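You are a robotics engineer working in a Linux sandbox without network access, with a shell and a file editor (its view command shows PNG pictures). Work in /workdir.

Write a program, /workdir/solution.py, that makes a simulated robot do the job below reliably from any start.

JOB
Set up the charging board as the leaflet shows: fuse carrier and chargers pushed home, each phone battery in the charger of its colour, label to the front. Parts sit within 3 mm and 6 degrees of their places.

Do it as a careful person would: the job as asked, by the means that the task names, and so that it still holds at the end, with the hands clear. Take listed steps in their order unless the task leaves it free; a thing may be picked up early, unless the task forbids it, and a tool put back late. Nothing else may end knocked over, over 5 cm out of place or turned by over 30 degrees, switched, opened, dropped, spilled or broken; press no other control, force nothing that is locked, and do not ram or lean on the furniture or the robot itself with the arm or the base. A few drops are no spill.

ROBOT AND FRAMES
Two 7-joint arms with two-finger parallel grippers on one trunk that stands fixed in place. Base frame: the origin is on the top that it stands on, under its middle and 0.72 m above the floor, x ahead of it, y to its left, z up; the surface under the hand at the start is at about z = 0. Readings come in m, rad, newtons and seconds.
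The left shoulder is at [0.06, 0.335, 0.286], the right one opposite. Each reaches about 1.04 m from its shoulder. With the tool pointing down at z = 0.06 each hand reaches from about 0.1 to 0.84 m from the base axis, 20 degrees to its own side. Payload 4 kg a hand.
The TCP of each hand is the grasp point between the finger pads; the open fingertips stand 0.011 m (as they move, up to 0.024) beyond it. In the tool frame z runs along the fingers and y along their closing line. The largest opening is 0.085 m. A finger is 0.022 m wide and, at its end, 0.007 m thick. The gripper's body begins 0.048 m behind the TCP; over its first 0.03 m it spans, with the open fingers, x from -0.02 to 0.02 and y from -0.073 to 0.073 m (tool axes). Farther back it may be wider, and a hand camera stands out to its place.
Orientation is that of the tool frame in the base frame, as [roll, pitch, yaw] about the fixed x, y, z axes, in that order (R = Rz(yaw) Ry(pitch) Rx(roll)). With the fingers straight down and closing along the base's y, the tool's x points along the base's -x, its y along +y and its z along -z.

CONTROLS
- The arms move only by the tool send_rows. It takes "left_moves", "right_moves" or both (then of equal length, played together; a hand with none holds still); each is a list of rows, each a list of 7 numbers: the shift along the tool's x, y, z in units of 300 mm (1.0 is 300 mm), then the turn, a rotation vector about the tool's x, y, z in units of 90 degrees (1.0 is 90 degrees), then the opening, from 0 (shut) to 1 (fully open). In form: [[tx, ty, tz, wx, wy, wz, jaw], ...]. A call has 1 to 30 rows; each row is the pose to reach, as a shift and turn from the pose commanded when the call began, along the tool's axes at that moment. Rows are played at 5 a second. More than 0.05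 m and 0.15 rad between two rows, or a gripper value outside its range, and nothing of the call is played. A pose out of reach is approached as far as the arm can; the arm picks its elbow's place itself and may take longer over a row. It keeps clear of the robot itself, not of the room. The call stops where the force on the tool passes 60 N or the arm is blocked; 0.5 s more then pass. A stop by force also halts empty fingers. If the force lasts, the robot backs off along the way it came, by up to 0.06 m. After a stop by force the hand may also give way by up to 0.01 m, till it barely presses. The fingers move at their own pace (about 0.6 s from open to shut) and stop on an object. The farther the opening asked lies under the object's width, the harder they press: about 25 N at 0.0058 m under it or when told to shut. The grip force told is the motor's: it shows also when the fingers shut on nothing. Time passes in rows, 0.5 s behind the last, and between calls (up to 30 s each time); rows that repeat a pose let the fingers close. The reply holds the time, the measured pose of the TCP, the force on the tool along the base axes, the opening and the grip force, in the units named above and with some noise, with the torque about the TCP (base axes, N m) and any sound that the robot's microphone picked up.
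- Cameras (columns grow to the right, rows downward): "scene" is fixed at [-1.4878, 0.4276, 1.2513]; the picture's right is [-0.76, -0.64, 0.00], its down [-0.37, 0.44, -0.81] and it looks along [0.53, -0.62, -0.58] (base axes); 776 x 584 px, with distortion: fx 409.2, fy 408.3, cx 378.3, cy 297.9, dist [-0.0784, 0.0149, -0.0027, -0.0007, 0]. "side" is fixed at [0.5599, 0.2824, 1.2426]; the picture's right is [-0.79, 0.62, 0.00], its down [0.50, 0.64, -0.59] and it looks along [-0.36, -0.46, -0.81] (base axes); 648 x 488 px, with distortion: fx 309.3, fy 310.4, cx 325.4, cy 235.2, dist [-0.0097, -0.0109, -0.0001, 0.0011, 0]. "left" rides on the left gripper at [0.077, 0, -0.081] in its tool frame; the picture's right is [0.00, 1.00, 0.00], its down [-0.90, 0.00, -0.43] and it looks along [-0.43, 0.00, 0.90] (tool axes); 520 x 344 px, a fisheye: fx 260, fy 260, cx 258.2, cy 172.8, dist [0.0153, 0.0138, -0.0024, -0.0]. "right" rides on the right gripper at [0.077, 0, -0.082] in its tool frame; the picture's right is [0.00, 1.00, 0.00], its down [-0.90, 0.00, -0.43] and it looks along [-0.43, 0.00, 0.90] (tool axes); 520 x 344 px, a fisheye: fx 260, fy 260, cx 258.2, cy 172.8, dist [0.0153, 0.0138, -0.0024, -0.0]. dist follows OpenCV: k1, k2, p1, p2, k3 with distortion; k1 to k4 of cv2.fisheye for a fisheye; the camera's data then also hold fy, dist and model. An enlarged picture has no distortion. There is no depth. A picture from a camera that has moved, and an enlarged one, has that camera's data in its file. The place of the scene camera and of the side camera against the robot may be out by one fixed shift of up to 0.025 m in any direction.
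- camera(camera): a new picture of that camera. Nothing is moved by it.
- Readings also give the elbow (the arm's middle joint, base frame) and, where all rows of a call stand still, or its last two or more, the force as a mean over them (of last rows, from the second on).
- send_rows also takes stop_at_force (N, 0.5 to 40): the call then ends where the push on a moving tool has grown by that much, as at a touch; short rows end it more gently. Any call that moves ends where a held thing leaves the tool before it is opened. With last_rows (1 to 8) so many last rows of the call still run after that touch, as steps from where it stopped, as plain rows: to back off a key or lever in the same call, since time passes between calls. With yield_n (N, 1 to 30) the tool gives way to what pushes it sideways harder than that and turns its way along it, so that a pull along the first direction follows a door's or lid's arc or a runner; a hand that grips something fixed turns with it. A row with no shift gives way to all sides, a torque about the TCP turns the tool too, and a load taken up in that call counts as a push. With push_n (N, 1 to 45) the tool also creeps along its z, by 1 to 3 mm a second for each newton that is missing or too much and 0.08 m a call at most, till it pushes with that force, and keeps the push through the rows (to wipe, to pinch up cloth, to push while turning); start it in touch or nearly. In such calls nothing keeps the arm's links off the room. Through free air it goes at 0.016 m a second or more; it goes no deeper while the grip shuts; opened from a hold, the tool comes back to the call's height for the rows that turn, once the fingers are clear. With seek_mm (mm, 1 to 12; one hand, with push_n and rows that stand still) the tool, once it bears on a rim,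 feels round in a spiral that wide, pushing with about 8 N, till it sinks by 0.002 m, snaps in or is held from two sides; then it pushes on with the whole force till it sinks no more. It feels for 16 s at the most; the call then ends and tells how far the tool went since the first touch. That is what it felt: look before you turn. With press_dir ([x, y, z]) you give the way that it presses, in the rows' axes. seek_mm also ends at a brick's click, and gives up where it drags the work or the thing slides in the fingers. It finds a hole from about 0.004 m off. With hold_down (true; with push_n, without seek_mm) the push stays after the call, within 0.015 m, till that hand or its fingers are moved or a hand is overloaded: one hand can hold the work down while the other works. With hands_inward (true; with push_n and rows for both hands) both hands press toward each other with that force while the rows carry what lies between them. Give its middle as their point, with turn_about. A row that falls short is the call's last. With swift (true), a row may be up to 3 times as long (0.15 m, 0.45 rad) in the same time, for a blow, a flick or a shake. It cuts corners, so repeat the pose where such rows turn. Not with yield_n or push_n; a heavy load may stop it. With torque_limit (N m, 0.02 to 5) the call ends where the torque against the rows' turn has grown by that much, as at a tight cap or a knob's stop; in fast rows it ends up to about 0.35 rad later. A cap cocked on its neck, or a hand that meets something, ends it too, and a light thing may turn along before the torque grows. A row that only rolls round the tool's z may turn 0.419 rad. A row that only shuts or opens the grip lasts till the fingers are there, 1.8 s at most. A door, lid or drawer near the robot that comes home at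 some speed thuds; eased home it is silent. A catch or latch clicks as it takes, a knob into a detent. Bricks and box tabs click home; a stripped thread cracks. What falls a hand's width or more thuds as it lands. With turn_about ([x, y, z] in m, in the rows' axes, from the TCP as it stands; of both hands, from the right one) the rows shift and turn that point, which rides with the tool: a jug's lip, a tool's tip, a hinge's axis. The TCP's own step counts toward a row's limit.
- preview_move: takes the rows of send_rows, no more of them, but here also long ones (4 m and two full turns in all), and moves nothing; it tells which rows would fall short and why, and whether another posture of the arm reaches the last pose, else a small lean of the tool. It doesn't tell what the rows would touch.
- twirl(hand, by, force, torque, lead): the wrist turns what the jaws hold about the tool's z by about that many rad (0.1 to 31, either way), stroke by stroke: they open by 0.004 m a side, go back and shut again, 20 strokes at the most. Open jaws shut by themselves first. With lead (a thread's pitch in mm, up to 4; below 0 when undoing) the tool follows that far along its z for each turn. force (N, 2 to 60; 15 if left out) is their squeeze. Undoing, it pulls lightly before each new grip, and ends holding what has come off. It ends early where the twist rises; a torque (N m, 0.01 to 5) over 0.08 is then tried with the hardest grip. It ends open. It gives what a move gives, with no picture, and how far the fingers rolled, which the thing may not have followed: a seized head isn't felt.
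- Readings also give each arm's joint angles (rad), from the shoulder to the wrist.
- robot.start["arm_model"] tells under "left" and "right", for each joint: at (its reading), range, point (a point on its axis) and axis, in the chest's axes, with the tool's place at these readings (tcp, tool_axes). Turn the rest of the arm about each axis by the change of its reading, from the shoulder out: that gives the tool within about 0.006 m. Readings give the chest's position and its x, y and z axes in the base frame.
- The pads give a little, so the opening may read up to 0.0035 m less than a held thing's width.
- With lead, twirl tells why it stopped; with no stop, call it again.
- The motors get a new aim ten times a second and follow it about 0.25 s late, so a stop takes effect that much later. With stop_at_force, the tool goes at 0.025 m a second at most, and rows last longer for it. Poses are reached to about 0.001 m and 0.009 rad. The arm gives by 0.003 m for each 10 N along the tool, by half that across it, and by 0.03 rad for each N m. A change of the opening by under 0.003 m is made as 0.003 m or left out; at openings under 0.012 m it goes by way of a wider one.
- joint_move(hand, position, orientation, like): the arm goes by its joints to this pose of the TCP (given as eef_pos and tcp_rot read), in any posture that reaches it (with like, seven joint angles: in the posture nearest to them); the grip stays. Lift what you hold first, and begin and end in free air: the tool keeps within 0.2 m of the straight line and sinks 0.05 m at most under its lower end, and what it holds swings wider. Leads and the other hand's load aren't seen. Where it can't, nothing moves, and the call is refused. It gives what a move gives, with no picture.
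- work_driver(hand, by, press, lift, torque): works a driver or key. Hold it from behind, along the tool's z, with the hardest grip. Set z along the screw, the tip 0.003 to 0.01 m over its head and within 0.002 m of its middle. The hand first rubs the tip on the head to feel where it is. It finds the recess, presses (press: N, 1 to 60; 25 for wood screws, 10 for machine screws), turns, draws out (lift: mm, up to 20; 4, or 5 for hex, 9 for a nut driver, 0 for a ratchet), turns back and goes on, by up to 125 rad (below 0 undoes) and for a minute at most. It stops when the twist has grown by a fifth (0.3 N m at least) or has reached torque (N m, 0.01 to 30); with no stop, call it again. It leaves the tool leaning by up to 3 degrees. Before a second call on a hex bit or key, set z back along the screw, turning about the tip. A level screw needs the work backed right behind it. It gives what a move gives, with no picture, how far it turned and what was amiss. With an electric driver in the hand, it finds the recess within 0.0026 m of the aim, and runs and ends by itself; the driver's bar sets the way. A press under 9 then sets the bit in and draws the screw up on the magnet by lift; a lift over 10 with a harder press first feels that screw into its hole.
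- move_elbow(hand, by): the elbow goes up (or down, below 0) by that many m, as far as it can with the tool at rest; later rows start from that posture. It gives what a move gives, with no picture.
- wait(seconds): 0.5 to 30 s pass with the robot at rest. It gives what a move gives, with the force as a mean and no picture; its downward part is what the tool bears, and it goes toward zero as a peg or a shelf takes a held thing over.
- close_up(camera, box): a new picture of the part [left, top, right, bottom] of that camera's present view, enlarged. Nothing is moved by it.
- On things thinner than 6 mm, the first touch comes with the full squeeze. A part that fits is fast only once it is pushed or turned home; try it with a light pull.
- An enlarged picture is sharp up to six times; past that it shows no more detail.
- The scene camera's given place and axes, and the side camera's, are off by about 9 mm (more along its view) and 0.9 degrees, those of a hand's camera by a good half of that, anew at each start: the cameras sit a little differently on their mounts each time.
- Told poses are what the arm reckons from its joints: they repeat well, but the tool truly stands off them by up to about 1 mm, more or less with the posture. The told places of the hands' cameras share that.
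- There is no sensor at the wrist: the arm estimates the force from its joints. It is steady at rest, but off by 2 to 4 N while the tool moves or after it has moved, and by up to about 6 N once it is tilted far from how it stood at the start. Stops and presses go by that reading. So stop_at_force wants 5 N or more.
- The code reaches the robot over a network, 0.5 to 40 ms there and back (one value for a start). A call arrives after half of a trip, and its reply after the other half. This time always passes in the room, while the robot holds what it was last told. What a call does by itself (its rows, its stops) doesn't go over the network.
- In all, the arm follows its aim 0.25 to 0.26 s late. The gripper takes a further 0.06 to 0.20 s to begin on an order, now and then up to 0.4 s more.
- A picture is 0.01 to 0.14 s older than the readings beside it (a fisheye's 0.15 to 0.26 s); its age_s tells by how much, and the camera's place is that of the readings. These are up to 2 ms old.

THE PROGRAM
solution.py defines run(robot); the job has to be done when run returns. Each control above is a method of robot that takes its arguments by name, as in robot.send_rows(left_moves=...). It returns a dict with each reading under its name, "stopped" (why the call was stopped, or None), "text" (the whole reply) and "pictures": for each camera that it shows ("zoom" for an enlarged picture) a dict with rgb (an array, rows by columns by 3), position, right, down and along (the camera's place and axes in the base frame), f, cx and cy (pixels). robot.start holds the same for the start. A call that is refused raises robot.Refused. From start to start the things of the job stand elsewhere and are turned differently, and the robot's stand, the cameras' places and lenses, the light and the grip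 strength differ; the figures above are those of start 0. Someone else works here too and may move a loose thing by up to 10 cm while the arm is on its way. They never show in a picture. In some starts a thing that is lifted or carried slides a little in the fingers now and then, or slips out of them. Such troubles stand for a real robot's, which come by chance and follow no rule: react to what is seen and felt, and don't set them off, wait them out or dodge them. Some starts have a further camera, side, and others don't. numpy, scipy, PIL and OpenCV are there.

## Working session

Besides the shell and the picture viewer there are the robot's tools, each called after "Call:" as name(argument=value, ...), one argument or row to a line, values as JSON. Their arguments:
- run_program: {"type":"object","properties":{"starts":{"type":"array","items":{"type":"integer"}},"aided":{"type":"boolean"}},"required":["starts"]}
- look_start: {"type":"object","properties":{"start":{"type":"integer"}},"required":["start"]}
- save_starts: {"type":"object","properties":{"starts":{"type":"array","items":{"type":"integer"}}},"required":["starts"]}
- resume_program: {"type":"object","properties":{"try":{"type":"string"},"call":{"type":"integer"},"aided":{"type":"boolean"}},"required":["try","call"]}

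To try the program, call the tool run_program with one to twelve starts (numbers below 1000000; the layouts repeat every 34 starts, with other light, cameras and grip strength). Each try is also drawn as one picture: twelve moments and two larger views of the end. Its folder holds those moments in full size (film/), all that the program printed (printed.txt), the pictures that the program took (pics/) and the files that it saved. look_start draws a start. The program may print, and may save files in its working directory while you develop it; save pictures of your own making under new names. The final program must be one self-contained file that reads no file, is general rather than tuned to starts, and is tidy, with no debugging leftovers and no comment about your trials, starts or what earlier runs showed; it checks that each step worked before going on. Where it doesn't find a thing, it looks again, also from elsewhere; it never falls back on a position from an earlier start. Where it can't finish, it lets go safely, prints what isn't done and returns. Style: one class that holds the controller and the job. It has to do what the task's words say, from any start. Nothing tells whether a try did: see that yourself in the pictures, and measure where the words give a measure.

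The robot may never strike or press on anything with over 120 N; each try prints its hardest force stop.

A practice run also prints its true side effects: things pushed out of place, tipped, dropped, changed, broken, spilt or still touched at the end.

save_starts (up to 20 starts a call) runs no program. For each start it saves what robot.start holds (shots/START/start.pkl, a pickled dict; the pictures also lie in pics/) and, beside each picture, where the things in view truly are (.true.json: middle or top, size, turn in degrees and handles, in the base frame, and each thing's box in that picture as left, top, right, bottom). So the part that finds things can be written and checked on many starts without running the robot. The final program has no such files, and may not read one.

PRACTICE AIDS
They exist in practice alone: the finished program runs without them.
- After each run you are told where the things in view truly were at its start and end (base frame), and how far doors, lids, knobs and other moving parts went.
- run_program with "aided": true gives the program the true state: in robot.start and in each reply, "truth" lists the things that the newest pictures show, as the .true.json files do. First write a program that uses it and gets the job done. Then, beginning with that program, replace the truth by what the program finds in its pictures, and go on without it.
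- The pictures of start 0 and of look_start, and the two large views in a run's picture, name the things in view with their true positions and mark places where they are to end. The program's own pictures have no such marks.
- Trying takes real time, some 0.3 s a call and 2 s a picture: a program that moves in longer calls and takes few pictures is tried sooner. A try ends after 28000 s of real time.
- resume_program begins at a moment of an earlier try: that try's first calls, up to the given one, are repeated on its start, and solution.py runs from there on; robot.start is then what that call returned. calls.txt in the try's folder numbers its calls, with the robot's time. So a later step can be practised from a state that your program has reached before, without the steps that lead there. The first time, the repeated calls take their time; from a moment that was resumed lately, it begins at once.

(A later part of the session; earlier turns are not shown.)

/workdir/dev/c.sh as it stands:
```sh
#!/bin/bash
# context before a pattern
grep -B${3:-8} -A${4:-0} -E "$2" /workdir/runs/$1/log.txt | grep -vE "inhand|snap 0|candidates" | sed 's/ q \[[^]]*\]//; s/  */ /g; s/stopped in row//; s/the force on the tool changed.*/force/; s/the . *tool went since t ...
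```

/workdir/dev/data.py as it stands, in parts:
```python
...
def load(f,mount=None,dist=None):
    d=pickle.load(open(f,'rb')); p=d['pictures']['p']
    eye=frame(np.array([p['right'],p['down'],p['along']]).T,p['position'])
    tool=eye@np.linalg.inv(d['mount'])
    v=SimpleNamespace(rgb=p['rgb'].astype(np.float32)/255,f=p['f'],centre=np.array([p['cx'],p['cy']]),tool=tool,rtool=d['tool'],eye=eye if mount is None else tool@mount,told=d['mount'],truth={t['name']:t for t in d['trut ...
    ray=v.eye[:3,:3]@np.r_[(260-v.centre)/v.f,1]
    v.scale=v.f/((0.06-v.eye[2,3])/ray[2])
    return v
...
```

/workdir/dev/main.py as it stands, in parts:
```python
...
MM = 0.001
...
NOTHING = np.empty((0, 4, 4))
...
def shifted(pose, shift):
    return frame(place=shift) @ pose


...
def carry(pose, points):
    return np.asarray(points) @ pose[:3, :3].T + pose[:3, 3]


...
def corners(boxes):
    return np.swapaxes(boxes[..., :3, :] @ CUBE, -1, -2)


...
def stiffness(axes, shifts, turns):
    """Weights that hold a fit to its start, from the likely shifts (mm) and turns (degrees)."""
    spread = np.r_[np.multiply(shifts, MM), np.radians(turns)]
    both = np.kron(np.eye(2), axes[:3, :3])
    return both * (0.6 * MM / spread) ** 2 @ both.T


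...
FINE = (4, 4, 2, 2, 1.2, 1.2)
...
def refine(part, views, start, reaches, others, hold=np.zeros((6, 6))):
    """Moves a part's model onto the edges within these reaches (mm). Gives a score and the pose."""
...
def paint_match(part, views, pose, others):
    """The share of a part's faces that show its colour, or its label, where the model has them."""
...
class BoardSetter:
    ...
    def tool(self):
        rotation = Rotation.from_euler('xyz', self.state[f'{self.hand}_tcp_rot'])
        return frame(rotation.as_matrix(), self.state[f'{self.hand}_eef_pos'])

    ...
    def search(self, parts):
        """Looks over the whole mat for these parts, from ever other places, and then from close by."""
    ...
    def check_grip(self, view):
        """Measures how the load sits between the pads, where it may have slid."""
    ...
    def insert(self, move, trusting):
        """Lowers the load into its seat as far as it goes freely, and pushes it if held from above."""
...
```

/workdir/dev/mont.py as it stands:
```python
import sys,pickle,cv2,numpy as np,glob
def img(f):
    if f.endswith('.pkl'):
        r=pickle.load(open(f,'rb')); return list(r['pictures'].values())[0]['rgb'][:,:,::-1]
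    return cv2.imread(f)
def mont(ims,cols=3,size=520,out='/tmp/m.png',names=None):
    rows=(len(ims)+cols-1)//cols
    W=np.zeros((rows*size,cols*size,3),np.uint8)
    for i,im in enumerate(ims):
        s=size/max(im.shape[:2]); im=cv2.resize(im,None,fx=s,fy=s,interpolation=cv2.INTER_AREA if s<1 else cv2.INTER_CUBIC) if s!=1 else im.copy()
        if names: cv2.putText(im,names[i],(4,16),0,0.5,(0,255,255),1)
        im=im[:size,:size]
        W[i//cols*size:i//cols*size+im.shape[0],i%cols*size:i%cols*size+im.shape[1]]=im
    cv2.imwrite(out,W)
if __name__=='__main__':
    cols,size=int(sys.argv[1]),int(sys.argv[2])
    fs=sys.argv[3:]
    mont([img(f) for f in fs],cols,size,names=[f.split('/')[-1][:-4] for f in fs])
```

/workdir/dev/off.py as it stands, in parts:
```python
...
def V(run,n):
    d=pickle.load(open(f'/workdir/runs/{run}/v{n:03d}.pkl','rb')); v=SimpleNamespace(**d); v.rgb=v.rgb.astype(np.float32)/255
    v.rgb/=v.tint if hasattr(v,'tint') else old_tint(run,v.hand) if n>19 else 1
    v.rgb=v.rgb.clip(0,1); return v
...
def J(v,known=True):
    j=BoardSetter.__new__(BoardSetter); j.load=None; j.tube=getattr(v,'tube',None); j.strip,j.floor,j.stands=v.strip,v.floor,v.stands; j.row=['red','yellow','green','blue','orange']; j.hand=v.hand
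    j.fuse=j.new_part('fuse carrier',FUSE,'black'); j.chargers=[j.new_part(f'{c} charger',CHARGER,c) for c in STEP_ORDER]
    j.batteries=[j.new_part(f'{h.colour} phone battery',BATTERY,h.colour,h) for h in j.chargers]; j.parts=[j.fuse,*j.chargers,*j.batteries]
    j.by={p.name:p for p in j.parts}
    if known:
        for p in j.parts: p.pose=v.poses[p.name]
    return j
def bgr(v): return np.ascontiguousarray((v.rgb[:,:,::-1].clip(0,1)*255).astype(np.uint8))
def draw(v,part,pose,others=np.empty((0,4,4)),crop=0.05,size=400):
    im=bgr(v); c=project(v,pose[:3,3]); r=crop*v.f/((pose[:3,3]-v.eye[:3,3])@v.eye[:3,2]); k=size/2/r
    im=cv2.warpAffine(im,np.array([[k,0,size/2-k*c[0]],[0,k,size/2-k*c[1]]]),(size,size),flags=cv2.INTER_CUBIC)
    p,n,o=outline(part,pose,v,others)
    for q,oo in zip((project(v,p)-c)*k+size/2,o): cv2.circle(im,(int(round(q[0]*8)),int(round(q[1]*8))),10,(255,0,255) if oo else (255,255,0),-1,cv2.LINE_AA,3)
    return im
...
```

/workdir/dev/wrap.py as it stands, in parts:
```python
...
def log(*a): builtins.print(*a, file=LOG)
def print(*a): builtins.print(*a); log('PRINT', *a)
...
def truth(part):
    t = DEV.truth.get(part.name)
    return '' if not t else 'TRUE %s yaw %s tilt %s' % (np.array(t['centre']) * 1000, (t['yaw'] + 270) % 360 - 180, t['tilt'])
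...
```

Call:
run_program(
  starts=[4,10,12,14,16,18],
  aided=true,
)

```text
start 4: the program ran to its end; ended at 858 s after 753 calls; force stops 0; side effects: none; picture: runs/022_start4/film.png
truly, at the start (base frame, m): red phone battery middle [0.322, -0.351, 0.039], turned -90.0 degrees; yellow phone battery middle [0.322, -0.195, 0.039], turned -90.0 degrees; green phone battery middle [0.322, -0.403, 0.039], turned -90.0 degrees; blue phone battery middle [0.322, -0.247, 0.039], turned -90.0 degrees; orange phone battery middle [0.322, -0.299, 0.039], turned -90.0 degrees; fuse carrier middle [0.457, -0.378, 0.02], turned -152.0 degrees; red charger middle [0.322, 0.195, 0.044], turned -90.0 degrees; yellow charger middle [0.322, 0.055, 0.044], turned -90.0 degrees; green charger middle [0.322, 0.335, 0.044], turned -90.0 degrees; blue charger middle [0.322, 0.125, 0.044], turned -90.0 degrees; orange charger middle [0.322, 0.265, 0.044], turned -90.0 degrees; charging strip middle [0.458, -0.03, 0.037], turned -90.0 degrees; grey work mat middle [0.38, -0.03, 0.019], turned -90.0 degrees; glue tube middle [0.63, 0.25, 0.042], turned -90.0 degrees; charging leaflet middle [0.675, -0.03, 0.133], turned -90.0 degrees; paste jar middle [0.63, 0.34, 0.036], turned -90.0 degrees
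truly, at the end (base frame, m): red phone battery middle [0.469, 0.121, 0.111], turned -90.0 degrees; yellow phone battery middle [0.469, 0.055, 0.111], turned -90.0 degrees; green phone battery middle [0.468, -0.011, 0.111], turned -90.0 degrees; blue phone battery middle [0.468, -0.076, 0.111], turned -90.0 degrees; orange phone battery middle [0.469, -0.142, 0.111], turned -90.0 degrees; fuse carrier middle [0.461, -0.197, 0.061], turned -90.0 degrees; red charger middle [0.461, 0.121, 0.069], turned -90.0 degrees; yellow charger middle [0.461, 0.055, 0.069], turned -90.0 degrees; green charger middle [0.461, -0.011, 0.069], turned -90.0 degrees; blue charger middle [0.461, -0.077, 0.069], turned -90.0 degrees; orange charger middle [0.461, -0.143, 0.069], turned -90.0 degrees; blue cloth middle [0.273, 0.469, 0.021], its own corners [[0.346, 0.557, 0.001], [0.238, 0.537, 0.001], [0.216, 0.378, 0.001], [0.391, 0.474, 0.015]], 22% lying open; paste jar middle [0.63, 0.34, 0.036], turned -90.0 degrees; glue tube middle [0.63, 0.25, 0.042], turned -90.0 degrees; service tray middle [0.62, 0.56, 0.015], turned -90.0 degrees; contact spray can middle [0.735, 0.363, 0.062], turned -90.0 degrees
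The charging board is set up.

start 10: the program ran to its end; ended at 923 s after 735 calls; force stops 0; side effects: none; picture: runs/022_start10/film.png
truly, at the start (base frame, m): red phone battery middle [0.322, -0.351, 0.039], turned -90.0 degrees; yellow phone battery middle [0.322, -0.195, 0.039], turned -90.0 degrees; green phone battery middle [0.322, -0.403, 0.039], turned -90.0 degrees; blue phone battery middle [0.322, -0.247, 0.039], turned -90.0 degrees; orange phone battery middle [0.322, -0.299, 0.039], turned -90.0 degrees; fuse carrier middle [0.409, -0.363, 0.02], turned 48.0 degrees; red charger middle [0.322, 0.195, 0.044], turned -90.0 degrees; yellow charger middle [0.322, 0.055, 0.044], turned -90.0 degrees; green charger middle [0.322, 0.335, 0.044], turned -90.0 degrees; blue charger middle [0.322, 0.125, 0.044], turned -90.0 degrees; orange charger middle [0.322, 0.265, 0.044], turned -90.0 degrees; charging strip middle [0.458, -0.03, 0.037], turned -90.0 degrees; glue tube middle [0.63, 0.25, 0.042], turned -90.0 degrees; grey work mat middle [0.38, -0.03, 0.019], turned -90.0 degrees; charging leaflet middle [0.669, -0.054, 0.133], turned -89.0 degrees; paste jar middle [0.63, 0.34, 0.036], turned -90.0 degrees
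truly, at the end (base frame, m): red phone battery middle [0.468, 0.121, 0.111], turned -90.0 degrees; yellow phone battery middle [0.468, 0.056, 0.111], turned -90.0 degrees; green phone battery middle [0.467, -0.01, 0.111], turned -90.0 degrees; blue phone battery middle [0.468, -0.076, 0.111], turned -90.0 degrees; orange phone battery middle [0.468, -0.142, 0.111], turned -90.0 degrees; fuse carrier middle [0.46, -0.196, 0.061], turned -90.0 degrees; red charger middle [0.46, 0.122, 0.069], turned -90.0 degrees; yellow charger middle [0.46, 0.056, 0.069], turned -90.0 degrees; green charger middle [0.46, -0.01, 0.069], turned -90.0 degrees; blue charger middle [0.46, -0.076, 0.069], turned -90.0 degrees; orange charger middle [0.46, -0.142, 0.069], turned -90.0 degrees; blue cloth middle [0.273, 0.469, 0.021], its own corners [[0.346, 0.557, 0.001], [0.238, 0.537, 0.001], [0.216, 0.378, 0.001], [0.391, 0.474, 0.015]], 22% lying open; paste jar middle [0.63, 0.34, 0.036], turned -90.0 degrees; glue tube middle [0.63, 0.25, 0.042], turned -90.0 degrees; service tray middle [0.62, 0.56, 0.015], turned -90.0 degrees; contact spray can middle [0.735, 0.363, 0.062], turned -90.0 degrees
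red phone battery: it does not enter its seat; looking again
The charging board is set up.

start 12: the program ran to its end; ended at 821 s after 699 calls; force stops 0; side effects: none; picture: runs/022_start12/film.png
truly, at the start (base frame, m): red phone battery middle [0.322, -0.351, 0.039], turned -90.0 degrees; yellow phone battery middle [0.322, -0.195, 0.039], turned -90.0 degrees; green phone battery middle [0.322, -0.403, 0.039], turned -90.0 degrees; blue phone battery middle [0.322, -0.247, 0.039], turned -90.0 degrees; orange phone battery middle [0.322, -0.299, 0.039], turned -90.0 degrees; fuse carrier middle [0.425, -0.377, 0.02], turned 81.0 degrees; red charger middle [0.322, 0.195, 0.044], turned -90.0 degrees; yellow charger middle [0.322, 0.055, 0.044], turned -90.0 degrees; green charger middle [0.322, 0.335, 0.044], turned -90.0 degrees; blue charger middle [0.322, 0.125, 0.044], turned -90.0 degrees; orange charger middle [0.322, 0.265, 0.044], turned -90.0 degrees; charging strip middle [0.458, -0.03, 0.037], turned -90.0 degrees; charging leaflet middle [0.675, -0.03, 0.133], turned -90.0 degrees; grey work mat middle [0.38, -0.03, 0.019], turned -90.0 degrees; glue tube middle [0.63, 0.25, 0.042], turned -90.0 degrees
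truly, at the end (base frame, m): red phone battery middle [0.468, 0.121, 0.111], turned -90.0 degrees; yellow phone battery middle [0.468, 0.056, 0.111], turned -90.0 degrees; green phone battery middle [0.469, -0.01, 0.111], turned -90.0 degrees; blue phone battery middle [0.468, -0.076, 0.111], turned -90.0 degrees; orange phone battery middle [0.468, -0.142, 0.111], turned -90.0 degrees; fuse carrier middle [0.46, -0.197, 0.061], turned -90.0 degrees; red charger middle [0.46, 0.121, 0.069], turned -90.0 degrees; yellow charger middle [0.46, 0.055, 0.069], turned -90.0 degrees; green charger middle [0.46, -0.011, 0.069], turned -90.0 degrees; blue charger middle [0.46, -0.077, 0.069], turned -90.0 degrees; orange charger middle [0.46, -0.142, 0.069], turned -90.0 degrees; blue cloth middle [0.273, 0.469, 0.021], its own corners [[0.346, 0.557, 0.001], [0.238, 0.537, 0.001], [0.216, 0.378, 0.001], [0.391, 0.474, 0.015]], 22% lying open; paste jar middle [0.63, 0.34, 0.036], turned -90.0 degrees; glue tube middle [0.63, 0.25, 0.042], turned -90.0 degrees; service tray middle [0.62, 0.56, 0.015], turned -90.0 degrees; contact spray can middle [0.735, 0.363, 0.062], turned -90.0 degrees
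The charging board is set up.

start 14: the program ran to its end; ended at 747 s after 675 calls; force stops 0; side effects: none; picture: runs/022_start14/film.png
truly, at the start (base frame, m): red phone battery middle [0.322, -0.351, 0.039], turned -90.0 degrees; yellow phone battery middle [0.322, -0.195, 0.039], turned -90.0 degrees; green phone battery middle [0.322, -0.403, 0.039], turned -90.0 degrees; blue phone battery middle [0.322, -0.247, 0.039], turned -90.0 degrees; orange phone battery middle [0.322, -0.299, 0.039], turned -90.0 degrees; fuse carrier middle [0.433, -0.347, 0.02], turned -89.0 degrees; red charger middle [0.322, 0.195, 0.044], turned -90.0 degrees; yellow charger middle [0.322, 0.055, 0.044], turned -90.0 degrees; green charger middle [0.322, 0.335, 0.044], turned -90.0 degrees; blue charger middle [0.322, 0.125, 0.044], turned -90.0 degrees; orange charger middle [0.322, 0.265, 0.044], turned -90.0 degrees; charging strip middle [0.458, -0.03, 0.037], turned -90.0 degrees; grey work mat middle [0.38, -0.03, 0.019], turned -90.0 degrees; charging leaflet middle [0.675, -0.03, 0.133], turned -90.0 degrees; glue tube middle [0.63, 0.25, 0.042], turned -90.0 degrees; paste jar middle [0.63, 0.34, 0.036], turned -90.0 degrees
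truly, at the end (base frame, m): red phone battery middle [0.468, 0.122, 0.111], turned -90.0 degrees; yellow phone battery middle [0.468, 0.056, 0.111], turned -90.0 degrees; green phone battery middle [0.468, -0.01, 0.111], turned -90.0 degrees; blue phone battery middle [0.468, -0.076, 0.111], turned -90.0 degrees; orange phone battery middle [0.468, -0.142, 0.111], turned -90.0 degrees; fuse carrier middle [0.46, -0.197, 0.061], turned -90.0 degrees; red charger middle [0.46, 0.121, 0.069], turned -90.0 degrees; yellow charger middle [0.46, 0.055, 0.069], turned -90.0 degrees; green charger middle [0.46, -0.011, 0.069], turned -90.0 degrees; blue charger middle [0.46, -0.077, 0.069], turned -90.0 degrees; orange charger middle [0.46, -0.143, 0.069], turned -90.0 degrees; blue cloth middle [0.273, 0.469, 0.021], its own corners [[0.346, 0.557, 0.001], [0.238, 0.537, 0.001], [0.216, 0.378, 0.001], [0.391, 0.474, 0.015]], 22% lying open; paste jar middle [0.63, 0.34, 0.036], turned -90.0 degrees; glue tube middle [0.63, 0.25, 0.042], turned -90.0 degrees; service tray middle [0.62, 0.56, 0.015], turned -90.0 degrees; contact spray can middle [0.735, 0.363, 0.062], turned -90.0 degrees
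The charging board is set up.

start 16: the program ran to its end; ended at 761 s after 665 calls; force stops 0; side effects: none; picture: runs/022_start16/film.png
truly, at the start (base frame, m): red phone battery middle [0.322, -0.351, 0.039], turned -90.0 degrees; yellow phone battery middle [0.322, -0.195, 0.039], turned -90.0 degrees; green phone battery middle [0.322, -0.403, 0.039], turned -90.0 degrees; blue phone battery middle [0.322, -0.247, 0.039], turned -90.0 degrees; orange phone battery middle [0.322, -0.299, 0.039], turned -90.0 degrees; fuse carrier middle [0.466, -0.36, 0.02], turned -87.0 degrees; red charger middle [0.322, 0.195, 0.044], turned -90.0 degrees; yellow charger middle [0.322, 0.055, 0.044], turned -90.0 degrees; green charger middle [0.322, 0.335, 0.044], turned -90.0 degrees; blue charger middle [0.322, 0.125, 0.044], turned -90.0 degrees; orange charger middle [0.322, 0.265, 0.044], turned -90.0 degrees; charging strip middle [0.458, -0.03, 0.037], turned -90.0 degrees; charging leaflet middle [0.675, -0.03, 0.133], turned -90.0 degrees; glue tube middle [0.63, 0.25, 0.042], turned -90.0 degrees; grey work mat middle [0.38, -0.03, 0.019], turned -90.0 degrees; paste jar middle [0.63, 0.34, 0.036], turned -90.0 degrees
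truly, at the end (base frame, m): red phone battery middle [0.468, 0.121, 0.111], turned -90.0 degrees; yellow phone battery middle [0.468, 0.056, 0.111], turned -90.0 degrees; green phone battery middle [0.468, -0.01, 0.111], turned -90.0 degrees; blue phone battery middle [0.468, -0.076, 0.111], turned -90.0 degrees; orange phone battery middle [0.468, -0.142, 0.111], turned -90.0 degrees; fuse carrier middle [0.46, -0.196, 0.061], turned -89.0 degrees; red charger middle [0.46, 0.122, 0.069], turned -90.0 degrees; yellow charger middle [0.46, 0.056, 0.069], turned -90.0 degrees; green charger middle [0.46, -0.01, 0.069], turned -90.0 degrees; blue charger middle [0.46, -0.076, 0.069], turned -90.0 degrees; orange charger middle [0.46, -0.142, 0.069], turned -90.0 degrees; blue cloth middle [0.273, 0.469, 0.021], its own corners [[0.346, 0.557, 0.001], [0.238, 0.537, 0.001], [0.216, 0.378, 0.001], [0.391, 0.474, 0.015]], 22% lying open; paste jar middle [0.63, 0.34, 0.036], turned -90.0 degrees; glue tube middle [0.63, 0.25, 0.042], turned -90.0 degrees; service tray middle [0.62, 0.56, 0.015], turned -90.0 degrees; contact spray can middle [0.735, 0.363, 0.062], turned -90.0 degrees
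The charging board is set up.

start 18: the program ran to its end; ended at 789 s after 681 calls; force stops 0; side effects: none; picture: runs/022_start18/film.png
truly, at the start (base frame, m): red phone battery middle [0.322, -0.351, 0.039], turned -90.0 degrees; yellow phone battery middle [0.322, -0.195, 0.039], turned -90.0 degrees; green phone battery middle [0.322, -0.403, 0.039], turned -90.0 degrees; blue phone battery middle [0.322, -0.247, 0.039], turned -90.0 degrees; orange phone battery middle [0.322, -0.299, 0.039], turned -90.0 degrees; fuse carrier middle [0.466, -0.36, 0.02], turned 92.0 degrees; red charger middle [0.322, 0.195, 0.044], turned -90.0 degrees; yellow charger middle [0.322, 0.055, 0.044], turned -90.0 degrees; green charger middle [0.322, 0.335, 0.044], turned -90.0 degrees; blue charger middle [0.322, 0.125, 0.044], turned -90.0 degrees; orange charger middle [0.322, 0.265, 0.044], turned -90.0 degrees; charging strip middle [0.458, -0.03, 0.037], turned -90.0 degrees; grey work mat middle [0.38, -0.03, 0.019], turned -90.0 degrees; charging leaflet middle [0.674, -0.032, 0.133], turned -89.0 degrees; glue tube middle [0.63, 0.25, 0.042], turned -90.0 degrees; paste jar middle [0.63, 0.34, 0.036], turned -90.0 degrees
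truly, at the end (base frame, m): red phone battery middle [0.469, 0.122, 0.111], turned -90.0 degrees; yellow phone battery middle [0.469, 0.056, 0.111], turned -90.0 degrees; green phone battery middle [0.469, -0.01, 0.111], turned -90.0 degrees; blue phone battery middle [0.468, -0.076, 0.111], turned -90.0 degrees; orange phone battery middle [0.469, -0.142, 0.111], turned -90.0 degrees; fuse carrier middle [0.46, -0.196, 0.061], turned -90.0 degrees; red charger middle [0.46, 0.122, 0.069], turned -90.0 degrees; yellow charger middle [0.46, 0.056, 0.069], turned -90.0 degrees; green charger middle [0.46, -0.01, 0.069], turned -90.0 degrees; blue charger middle [0.46, -0.076, 0.069], turned -90.0 degrees; orange charger middle [0.46, -0.142, 0.069], turned -90.0 degrees; blue cloth middle [0.273, 0.469, 0.021], its own corners [[0.346, 0.557, 0.001], [0.238, 0.537, 0.001], [0.216, 0.378, 0.001], [0.391, 0.474, 0.015]], 22% lying open; paste jar middle [0.63, 0.34, 0.036], turned -90.0 degrees; glue tube middle [0.63, 0.25, 0.042], turned -90.0 degrees; service tray middle [0.62, 0.56, 0.015], turned -90.0 degrees; contact spray can middle [0.735, 0.363, 0.062], turned -90.0 degrees
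yellow charger: it slipped out of the fingers; looking again
The charging board is set up.
```

```bash
cd /workdir; dev/c.sh 022_start10 "PRINT red" 42 32 175
```

```text
 check_grip 0.1s grip [ 0. 0.4 21.9][180. 0. -90.] c[467.2 122.3 170.9] TRUE [467. 123. 150.] yaw 0.0 tilt 1
 remeasure 0.0s red charger True 0.51 [459.3 122.5 70.9][ 0. 0.1 -0.1] c[459.3 122.5 66.4] TRUE [460. 122. 69.] yaw 0.0 tilt 0
 check_seat 0.0s True home [467.3 121.8 110. ][0. 0. 0.]
 .528 606.0 8 r [468. 122.1 153.5] F [0.8, -1.1, 2.5] w5.8 el0.53 {'stop_at_force': 8} [" 7 (right hand): force
 .529 623.1 1 r [464.9 122.1 151.9] F [2.7, -1.2, 7.4] w5.8 el0.54 {'push_n': 9, 'seek_mm': 4} ['the right tool went since the first touch: [-0.0029, -0.0004, -0.0012]']
 .530 624.1 2 r [463.2 120.8 187.2] F [-0.1, -2.8, 0.9] w5.8 el0.55 
 check_grip 0.1s grip [ 0. 0.4 21.9][180. 0. -90.] c[463.4 120.7 165.5] TRUE [464. 121. 146.] yaw 0.0 tilt 2
 remeasure 0.0s red charger True 0.60 [458.7 122.8 71.1][ 0. 0. -0.1] c[458.7 122.8 66.6] TRUE [460. 122. 69.] yaw 0.0 tilt 1
 check_seat 0.0s True home [466.7 122.1 110. ][0. 0. 0.]
 .533 627.8 7 r [467.5 123. 152.3] F [1.0, -3.0, 2.8] w5.8 el0.53 {'stop_at_force': 8} [" 6 (right hand): force
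 .534 645.0 1 r [468.5 120.4 150.5] F [-3.3, 3.6, 6.7] w5.8 el0.54 {'push_n': 9, 'seek_mm': 4} ['the right tool went since the first touch: [0.0014, -0.0024, -0.0015]']
 .535 645.9 2 r [470.3 115.2 184.9] F [0.0, -0.7, 1.6] w5.8 el0.55 
 check_grip 0.1s grip [ 0. 0.4 21.9][180. 0. -90.] c[470.3 114.8 162.9] TRUE [470. 116. 145.] yaw 0.0 tilt 0
 remeasure 0.0s red charger True 0.54 [459. 122.4 71.1][0.1 0.1 0. ] c[459. 122.4 66.6] TRUE [460. 122. 69.] yaw 0.0 tilt 1
 check_seat 0.0s True home [467. 121.7 110. ][0. 0. 0.]
 .538 649.7 7 r [467.6 122.1 150.5] F [1.2, -2.1, 2.2] w5.8 el0.54 {'stop_at_force': 8} [" 6 (right hand): force
 .539 666.8 1 r [464.9 122.6 149.7] F [4.7, -2.3, 8.7] w6.1 el0.55 {'push_n': 9, 'seek_mm': 4} ['the right tool went since the first touch: [-0.0024, 0.0004, -0.0008]']
 .540 667.7 2 r [462.4 122.8 185. ] F [-0.8, -2.7, 1.9] w5.8 el0.56 
 insert FAILED RuntimeError('it does not enter its seat')
PRINT red phone battery: it does not enter its seat; looking again
 .541 668.7 2 r [462.6 122.8 210. ] F [0.1, -1.6, 0.6] w5.8 el0.57 
 .543 672.0 14 r [ 321.3 -350.9 208.7] F [-0.4, -0.4, 1.3] w5.8 el0.71 
 .544 678.3 16 r [ 320.8 -349.7 77.6] F [0.6, -1.5, 2.7] w5.8 el0.67 {'stop_at_force': 8} [" 15 (right hand): force
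 .545 679.2 1 r [ 321.3 -351. 77.5] F [0.7, -1.0, 1.9] w20.2 el0.67 
 .546 680.2 2 r [ 321.3 -350.3 117.6] F [1.3, -1.5, 1.2] w20.2 el0.69 
 lay_down 0.0s 
 .547 681.3 3 r [ 321.3 -350.7 185.6] F [1.7, 0.6, 1.4] w20.2 el0.70 
 let_go 0.0s 
 .548 682.6 4 r [ 321.4 -349.9 300.7] F [1.0, -0.7, 2.0] w85.0 el0.70 
 .549 693.5 JM r [445.2 51.6 300.6] F [1.3, -2.3, 3.0] w85.0 el0.63 
 .550 695.2 5 r [444.6 51.4 172.6] F [0.4, -1.8, 1.3] w85.0 el0.60 
 .554 697.8 5 r [444.8 193.7 172.4] F [1.6, -1.4, 2.3] w85.0 el0.52 
 recognise red charger [105, 106] [459. 122.4 71.1] 0.57 [458.7 122. 73.1][-0.1 -0.8 -0.1]
 inspect 2.0s red charger True [458.7 122. 73.1][-0.1 -0.8 -0.1] c[458.8 122. 68.6] TRUE [459. 122. 69.] yaw 0.0 tilt 1
 check_strip 2.0s [458.6 -10. 61.5][ 0. 0. -0.1]
 .558 704.0 13 r [ 326.7 -270.6 173.2] F [-0.9, -1.4, 0.9] w85.0 el0.70 
 .562 707.6 5 r [ 274.6 -415.6 172.1] F [-0.5, 0.3, 1.4] w85.0 el0.70 
 recognise red phone battery [107, 108] [ 320.9 -350.1 55.7] 0.76 [ 321. -351.7 38.2][ 0.1 -0.1 -0.2]
 remeasure 0.1s orange phone battery True 0.77 [ 322. -299. 38.1][-0. -0.2 -0.3] c[ 322. -299. 38.1] TRUE [ 322. -299. 39.] yaw 0.0 tilt 0
 remeasure 0.1s green phone battery True 0.79 [ 321.9 -403. 38.2][-0.2 -0.2 0.1] c[ 321.9 -403. 38.2] TRUE [ 322. -403. 39.] yaw 0.0 tilt 0
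 inspect 1.5s red phone battery True [ 321. -351.7 38.2][ 0.1 -0.1 -0.2] c[ 321. -351.7 38.2] TRUE [ 321. -352. 39.] yaw 0.0 tilt 0
 plan 0.3s red phone battery right cost 4.6 open 19.8 rest False grip [ 0. -0. 21.5][180. 0. -90.] target [466.9 121.9 110. ][ 0. 0. -0.1]
 .565 712.5 5 r [ 274.6 -415.8 302.1] F [-1.2, -2.0, 2.1] w19.4 el0.68 
 .566 726.0 JM r [ 320.5 -352.3 301.5] F [-0.6, -2.3, 1.8] w19.4 el0.70 
 .567 727.9 6 r [ 321.2 -351.3 103.4] F [-0.6, -0.4, 1.1] w19.4 el0.67 
```

```bash
cd /workdir; dev/c.sh 022_start18 "PRINT yellow" 10 32 195
```

```text
 .284 316.6 11 l [321.5 55.6 111.4] F [0.1, 0.8, -1.3] w54.4 el0.62 
 .285 317.5 2 l [322.8 55.9 109.6] F [-0.5, 0.4, -1.1] w54.4 el0.62 
 remeasure 0.0s yellow charger True 0.82 [322.2 55.1 47.3][-0.1 -0. -0. ] c[322.2 55.1 42.8] TRUE [322. 55. 44.] yaw 0.0 tilt 0
 .288 321.2 6 l [322.3 54.7 65.5] F [0.1, -0.1, -0.7] w54.4 el0.60 {'stop_at_force': 8} 
 .289 322.8 1 l [322.3 55.1 66. ] F [0.1, -0.8, -0.6] w46.1 el0.60 
 .290 324.1 4 l [322. 55. 86.1] F [-0.1, -0.3, -3.1] w46.1 el0.61 
 pick 0.1s [ 0.1 0. 18.7][180. 0. 180.]
 .291 325.2 3 l [321.6 55.9 153. ] F [-0.8, -0.6, -0.8] w32.8 el0.64 [' 3 (left hand): the held thing left the tool; the commanded pose is now the measured one']
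 insert FAILED RuntimeError('it slipped out of the fingers')
PRINT yellow charger: it slipped out of the fingers; looking again
 let_go 0.0s 
 .293 327.0 6 l [426.5 0.2 280.7] F [-0.1, 0.0, -1.4] w85.1 el0.62 
 votes 19.0
 find_strip 0.3s [460.1 -10.1 61.2][0. 0. 0.]
 check_strip 0.3s [460.1 -10.1 61.5][0. 0. 0.]
 .297 330.0 6 l [301.7 -18.6 142.2] F [0.4, -0.6, -0.1] w85.1 el0.62 
 .301 332.8 5 l [302.5 130.4 143.3] F [-0.4, -0.3, -0.9] w85.1 el0.66 
 recognise yellow charger [64, 65] [321.6 55.9 31.5] 0.70 [322.1 55.5 47.3][0.1 0.1 2.3]
 inspect 2.4s yellow charger True [322.1 55.5 47.3][0.1 0.1 2.3] c[322.1 55.5 42.8] TRUE [322. 55. 44.] yaw 2.0 tilt 0
 plan 0.4s yellow charger left cost 2.1 open 54.0 rest False grip [-0. 0. 14.5][180. 0. 180.] target [460. 55.9 72.5][0. 0. 0.]
 .305 338.1 4 l [322.7 55.4 112. ] F [-0.3, 0.2, -1.3] w54.4 el0.63 
 .306 339.0 2 l [322.1 55.7 109.2] F [0.4, 0.1, -1.8] w54.4 el0.63 
 remeasure 0.0s yellow charger True 0.85 [322.2 55.4 47.2][0. 0.1 2.2] c[322.2 55.4 42.7] TRUE [322. 55. 44.] yaw 2.0 tilt 0
 .309 342.7 6 l [322. 55.4 61.4] F [0.4, 0.5, -0.2] w54.4 el0.61 {'stop_at_force': 8} 
 .310 344.3 1 l [321.7 55.2 61.7] F [0.1, 0.1, -0.5] w46.1 el0.60 
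 .311 345.7 4 l [322.3 55.3 81.8] F [0.7, -0.4, -2.5] w46.1 el0.61 
 pick 0.1s [-0.5 0. 14.5][180. 0. 180.]
 .312 346.8 3 l [322.1 54.8 150.6] F [0.5, -0.7, -3.5] w46.1 el0.64 
 .314 348.4 5 l [460.1 57. 149.2] F [-0.5, -0.4, -1.1] w46.1 el0.59 
```

```bash
cd /workdir; grep -n -B75 "^    \.528 " runs/022_start10/log.txt | grep -E "snap|inhand|check_grip|plan|pick|\.5[12][0-9] " | sed 's/ q \[[^]]*\]//; s/  */ /g' | cut -c1-170 | tail -42
```

```text
534- inhand 0.29 [466.5 55.9 118.7]
535- check_grip 0.1s grip [-0.3 -0.2 23.8][179.9 0.2 180. ] c[468.2 56. 146.3] TRUE [468. 56. 147.] yaw 0.0 tilt 0
545- snap 0.0s v096
547- snap 0.0s v097
553- snap 0.0s v098
555- snap 0.0s v099
561- plan 0.3s red phone battery right cost 4.6 open 19.8 rest False grip [ 0. -0. 21.5][180. 0. -90.] target [467.7 122.2 110. ][0. 0. 0.]
562- .511 570.4 5 r [ 264.3 -419.7 301.2] F [0.6, -0.7, 1.5] w20.2 el0.68 
563- .512 584.0 JM r [ 321.1 -350.7 301.2] F [0.7, -1.4, 0.5] w20.2 el0.70 
564- .513 585.9 6 r [ 321.4 -351.1 104.2] F [-0.2, -1.1, 2.5] w20.2 el0.67 
565- snap 0.0s v100
567- .516 589.5 6 r [ 320.9 -350.5 59.9] F [0.3, -1.7, 1.4] w20.2 el0.65 {'stop_at_force': 8} 
568- .517 590.4 1 r [ 321.5 -350.7 61. ] F [0.2, -2.0, 4.3] w5.8 el0.65 
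569- .518 591.7 4 r [ 321.4 -350.7 81.2] F [-1.0, -2.1, 1.6] w5.8 el0.66 
570- pick 0.1s [ 0. 0.4 21.9][180. 0. -90.]
571- .519 593.2 5 r [ 321. -350.9 209. ] F [-0.4, -0.6, 1.1] w5.8 el0.70 
572- .521 596.6 14 r [468.6 122.5 208.3] F [1.3, -1.9, 1.9] w5.8 el0.54 
573- snap 0.0s v101
574- inhand 0.22 [468.7 121.8 186.8]
575- inhand 0.24 [468.6 122.3 186.4]
576- inhand 0.22 [468.6 122.1 182.2]
577- inhand 0.24 [468.6 122.3 178.5]
578- inhand 0.26 [468.5 122.5 174.9]
579- inhand 0.23 [468.6 122.1 170.5]
580- inhand 0.28 [468.5 121.9 166.2]
581- inhand 0.28 [468.6 122.8 163.8]
582- inhand 0.25 [468.7 122.2 159.1]
583- check_grip 0.1s grip [ 0. 0.4 21.9][180. 0. -90.] c[468.7 121.6 186.7] TRUE [469. 122. 166.] yaw 0.0 tilt 1
586- .524 601.2 9 r [467.9 122.1 153.4] F [0.3, -0.9, 3.1] w5.8 el0.53 {'stop_at_force': 8} ["stopped in row 8 (right hand): the force on the tool changed by as much as w
587- .525 602.1 2 r [467.4 123. 193.7] F [0.9, -1.0, 0.7] w5.8 el0.54 
588- snap 0.0s v102
589- inhand 0.22 [467.2 122.4 171. ]
590- inhand 0.21 [467.1 122.7 170.7]
591- inhand 0.20 [467. 122.3 166.1]
592- inhand 0.24 [467.1 122.8 163. ]
593- inhand 0.24 [466.9 122.7 158.9]
594- inhand 0.18 [466.9 121.7 154.1]
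595- inhand 0.23 [466.9 122.3 150.8]
596- inhand 0.21 [467. 122.9 147.6]
597- inhand 0.20 [467.1 122.8 143.5]
598- check_grip 0.1s grip [ 0. 0.4 21.9][180. 0. -90.] c[467.2 122.3 170.9] TRUE [467. 123. 150.] yaw 0.0 tilt 1
601: .528 606.0 8 r [468. 122.1 153.5] F [0.8, -1.1, 2.5] w5.8 el0.53 {'stop_at_force': 8} ["stopped in row 7 (right hand): the force on the tool changed by as much as wa
```

```bash
cd /workdir; cat > /tmp/t.py <<'EOF'
import sys; sys.path.insert(0,'/workdir/dev')
from off import *
ims=[]
for n in (100,101,102):
    v=V('022_start10',n); j=J(v); p=j.by['red phone battery']; p.held=n>100
    ims.append(bgr(v))
v=V('022_start10',101); p.held=True
pose=v.tool@inv(v.load[1])
ims+= [draw(v,p,pose,crop=0.06,size=500),draw(v,p,shifted(pose,-Z*0.0205),crop=0.06,size=500)]
v=V('022_start10',102);pose=v.tool@inv(v.load[1])
ims+= [draw(v,p,shifted(pose,-Z*0.0205),crop=0.06,size=500)]
mont(ims,3,500)
EOF
python3 /tmp/t.py
```

```text
(no output)
```

View /tmp/m.png

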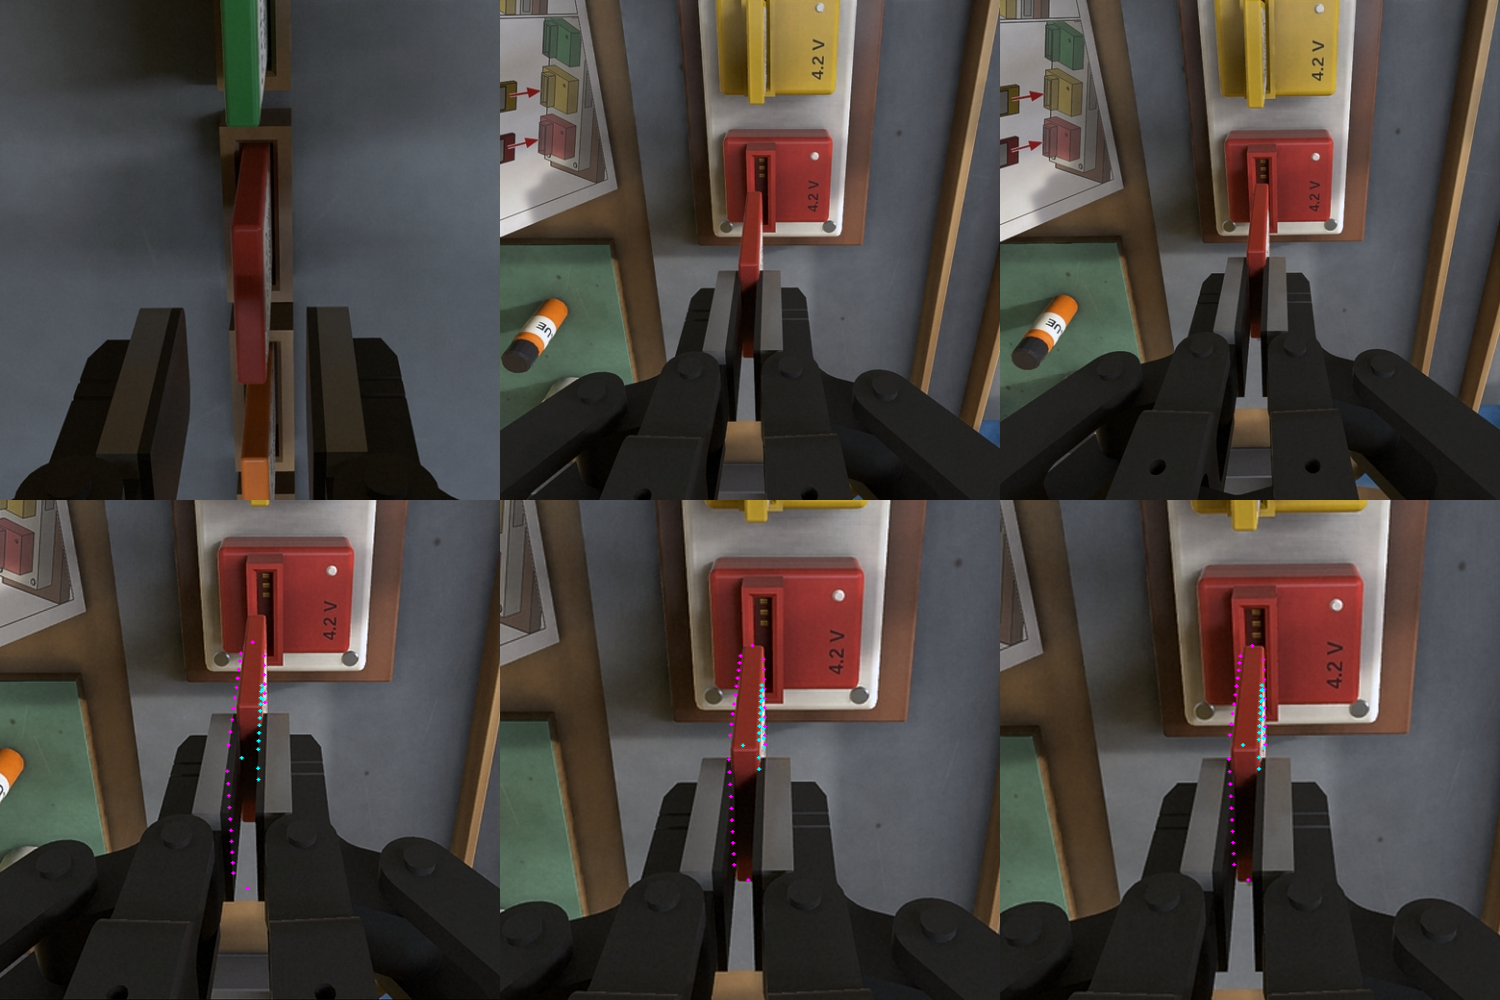

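```bash
cd /workdir; cat > dev/t_grip.py <<'EOF'
import sys,glob,re; sys.path.insert(0,'/workdir/dev')
from off import *
def centre(part, pose):
    l = corners(part.kind.solid).reshape(-1, 3); return carry(pose, (l.min(0) + l.max(0)) / 2)
class Fake(BoardSetter):
    tool=property(lambda s:s._tool); width=property(lambda s:s._w)
rows=[]
for d in sorted(sum((glob.glob('/workdir/runs/'+g) for g in sys.argv[1:]),[])):
    run=d.split('/')[-1]; L=open(d+'/log.txt').read().split('\n'); n=None; w=None
    for l in L:
        m=re.match(r'  snap .* v(\d+)',l)
        if m: n=int(m[1])
        m=re.search(r' w([\d.]+) q',l)
        if m: w=float(m[1])/1000
        if l.startswith('  check_grip') and 'TRUE' in l:
            v=V(run,n); j=J(v); j.__class__=Fake; j._tool=v.tool; j._w=w
            p=j.by[v.load[0]]; p.held=True; true=np.array(v.truth[p.name]['centre'])
            base=v.tool@inv(v.load[1]); real=(centre(p,base)-true)[2]/MM
            out=[]
            for s in (None,6,13,20):
                pose=base if s is None else shifted(base,Z*(s-real-0.7)*MM)
                if s is not None and abs(v.tool[2,2])<0.9: out.append(np.nan); continue
                j.load=SimpleNamespace(part=p,tool=inv(pose)@v.tool); j.check_grip(v)
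                e=(centre(p,v.tool@inv(j.load.tool))-true)/MM; out.append(e[2]+0.7)
                if s is None: lat=norm(e[:2])
            kind=p.name.split()[-1]+('%d'%round(w*1000/3))
            rows.append((kind,out,lat))
            if np.nanmax(np.abs(out))>3.5 or lat>2: print(run,n,p.name,'w%.0f real %.0f'%(w*1000,real),np.array(out),'lat %.1f'%lat)
for k in sorted({r[0] for r in rows}):
    a=np.abs([r[1] for r in rows if r[0]==k]); print(k,len(a),'bad',(a>3.5).sum(0),'median',np.nanmedian(a,0),'lat %.2f'%np.mean([r[2] for r in rows if r[0]==k]))
EOF
python3 dev/t_grip.py '02[012]*' > /tmp/g0.txt; tail -50 /tmp/g0.txt | cut -c1-110
```

```text
020_start1 99 red phone battery w6 real 0 [1.  6.  0.8 0.5] lat 0.2
020_start11 79 fuse carrier w6 real -0 [ 0.6  6.  13.  20. ] lat 0.7
020_start11 87 fuse carrier w16 real -1 [ 0.2  6.  13.  20. ] lat 0.2
020_start11 156 red phone battery w6 real 3 [-0.5  6.   8.9  3.4] lat 0.6
020_start13 51 fuse carrier w6 real 0 [ 0.9  6.  13.  20. ] lat 0.9
020_start13 101 red phone battery w6 real 0 [1.1 6.  4.8 7.8] lat 0.9
020_start3 106 red phone battery w5 real -1 [-0.6  6.   1.  20. ] lat 0.3
021_start15 106 red phone battery w6 real 0 [ 0.8  6.   5.5 20. ] lat 0.4
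021_start31 101 red phone battery w6 real 0 [1.1 5.6 1.1 0.8] lat 0.7
021_start9 93 red phone battery w6 real -0 [ 0.5  1.1 13.  16.1] lat 0.6
022_start10 59 fuse carrier w22 real -1 [-0.6 -3.5 -2.2 -0.3] lat 0.1
022_start10 101 red phone battery w6 real 21 [21.4  6.  13.  20. ] lat 0.5
022_start10 102 red phone battery w6 real 21 [21.6  6.  13.  20. ] lat 0.7
022_start10 103 red phone battery w6 real 20 [20.2  6.  13.  20. ] lat 0.6
022_start10 104 red phone battery w6 real 18 [18.6  1.2  0.6 20. ] lat 1.2
022_start12 104 red phone battery w6 real -0 [0.7 6.  5.1 3.4] lat 0.6
022_start14 99 red phone battery w6 real -0 [ 0.4 -0.6  4.2 -0. ] lat 0.2
022_start16 98 red phone battery w6 real 1 [1.5 6.  0.8 0.5] lat 0.4
022_start18 103 red phone battery w6 real 0 [0.9 1.3 4.6 2.6] lat 0.8
022_start4 118 red phone battery w6 real -0 [ 0.3  6.  -1.4 -0.1] lat 1.9
battery11 65 bad [0 0 0 0] median [0.6 0.9 1.  0.8] lat 0.74
battery2 19 bad [ 4 12 10  8] median [1.  6.  4.2 3.4] lat 0.73
carrier2 4 bad [0 2 2 2] median [ 0.8  3.3  7.1 11.2] lat 0.74
carrier5 8 bad [0 1 1 1] median [0.3 1.3 0.6 0.9] lat 0.67
carrier7 22 bad [0 1 0 0] median [0.4 1.2 1.5 0.6] lat 0.78
charger15 73 bad [0 0 0 0] median [0.4 0.5 0.5 0.5] lat 0.68
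charger18 2 bad [0 0 0 0] median [0.5 0.6 0.8 0.6] lat 0.92
```

```bash
cd /workdir; cat > /tmp/t.py <<'EOF'
import sys; sys.path.insert(0,'/workdir/dev')
from off import *
def centre(part, pose):
    l = corners(part.kind.solid).reshape(-1, 3); return carry(pose, (l.min(0) + l.max(0)) / 2)
ims=[]
np.set_printoptions(precision=2)
for run,n in (('022_start10',101),('022_start10',103),('020_start3',106),('021_start15',106),('020_start13',101),('022_start12',104)):
    v=V(run,n); j=J(v); p=j.by[v.load[0]]; p.held=True
    base=v.tool@inv(v.load[1]); real=(centre(p,base)-v.truth[p.name]['centre'])[2]; true=shifted(base,-Z*(real+0.0007))
    ss=range(-12,21,4)
    print(run,n,'paint',np.array([paint_match(p,[v],shifted(true,Z*s*MM),NOTHING) for s in ss]))
    hold = stiffness(v.tool, (1.5, 0.3, 2), (0.5, 2, 0.5))
    print('    edges',np.array([refine(p,[v],shifted(true,Z*s*MM),FINE,NOTHING,hold)[0] for s in ss]))
    ims.append(draw(v,p,true,crop=0.04,size=500))
mont(ims,3,500)
EOF
python3 /tmp/t.py
```

```text
022_start10 101 paint [0.87 0.85 0.8  0.77 0.72 0.63 0.6  0.54 0.46]
    edges [0.21 0.22 0.26 0.3  0.24 0.27 0.27 0.26 0.24]
022_start10 103 paint [0.84 0.86 0.82 0.76 0.74 0.64 0.6  0.57 0.45]
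    edges [0.25 0.21 0.21 0.17 0.19 0.17 0.15 0.11 0.1 ]
020_start3 106 paint [0.92 0.9  0.83 0.8  0.77 0.66 0.62 0.59 0.49]
    edges [0.43 0.44 0.42 0.46 0.47 0.33 0.36 0.35 0.42]
021_start15 106 paint [0.95 0.91 0.87 0.82 0.77 0.7  0.64 0.56 0.48]
    edges [0.32 0.37 0.4  0.49 0.52 0.45 0.38 0.36 0.38]
020_start13 101 paint [0.89 0.87 0.82 0.77 0.72 0.65 0.58 0.51 0.43]
    edges [0.32 0.34 0.39 0.41 0.39 0.4  0.32 0.28 0.25]
022_start12 104 paint [0.87 0.83 0.82 0.78 0.72 0.69 0.62 0.56 0.5 ]
    edges [0.29 0.36 0.41 0.45 0.53 0.5  0.4  0.31 0.28]
```

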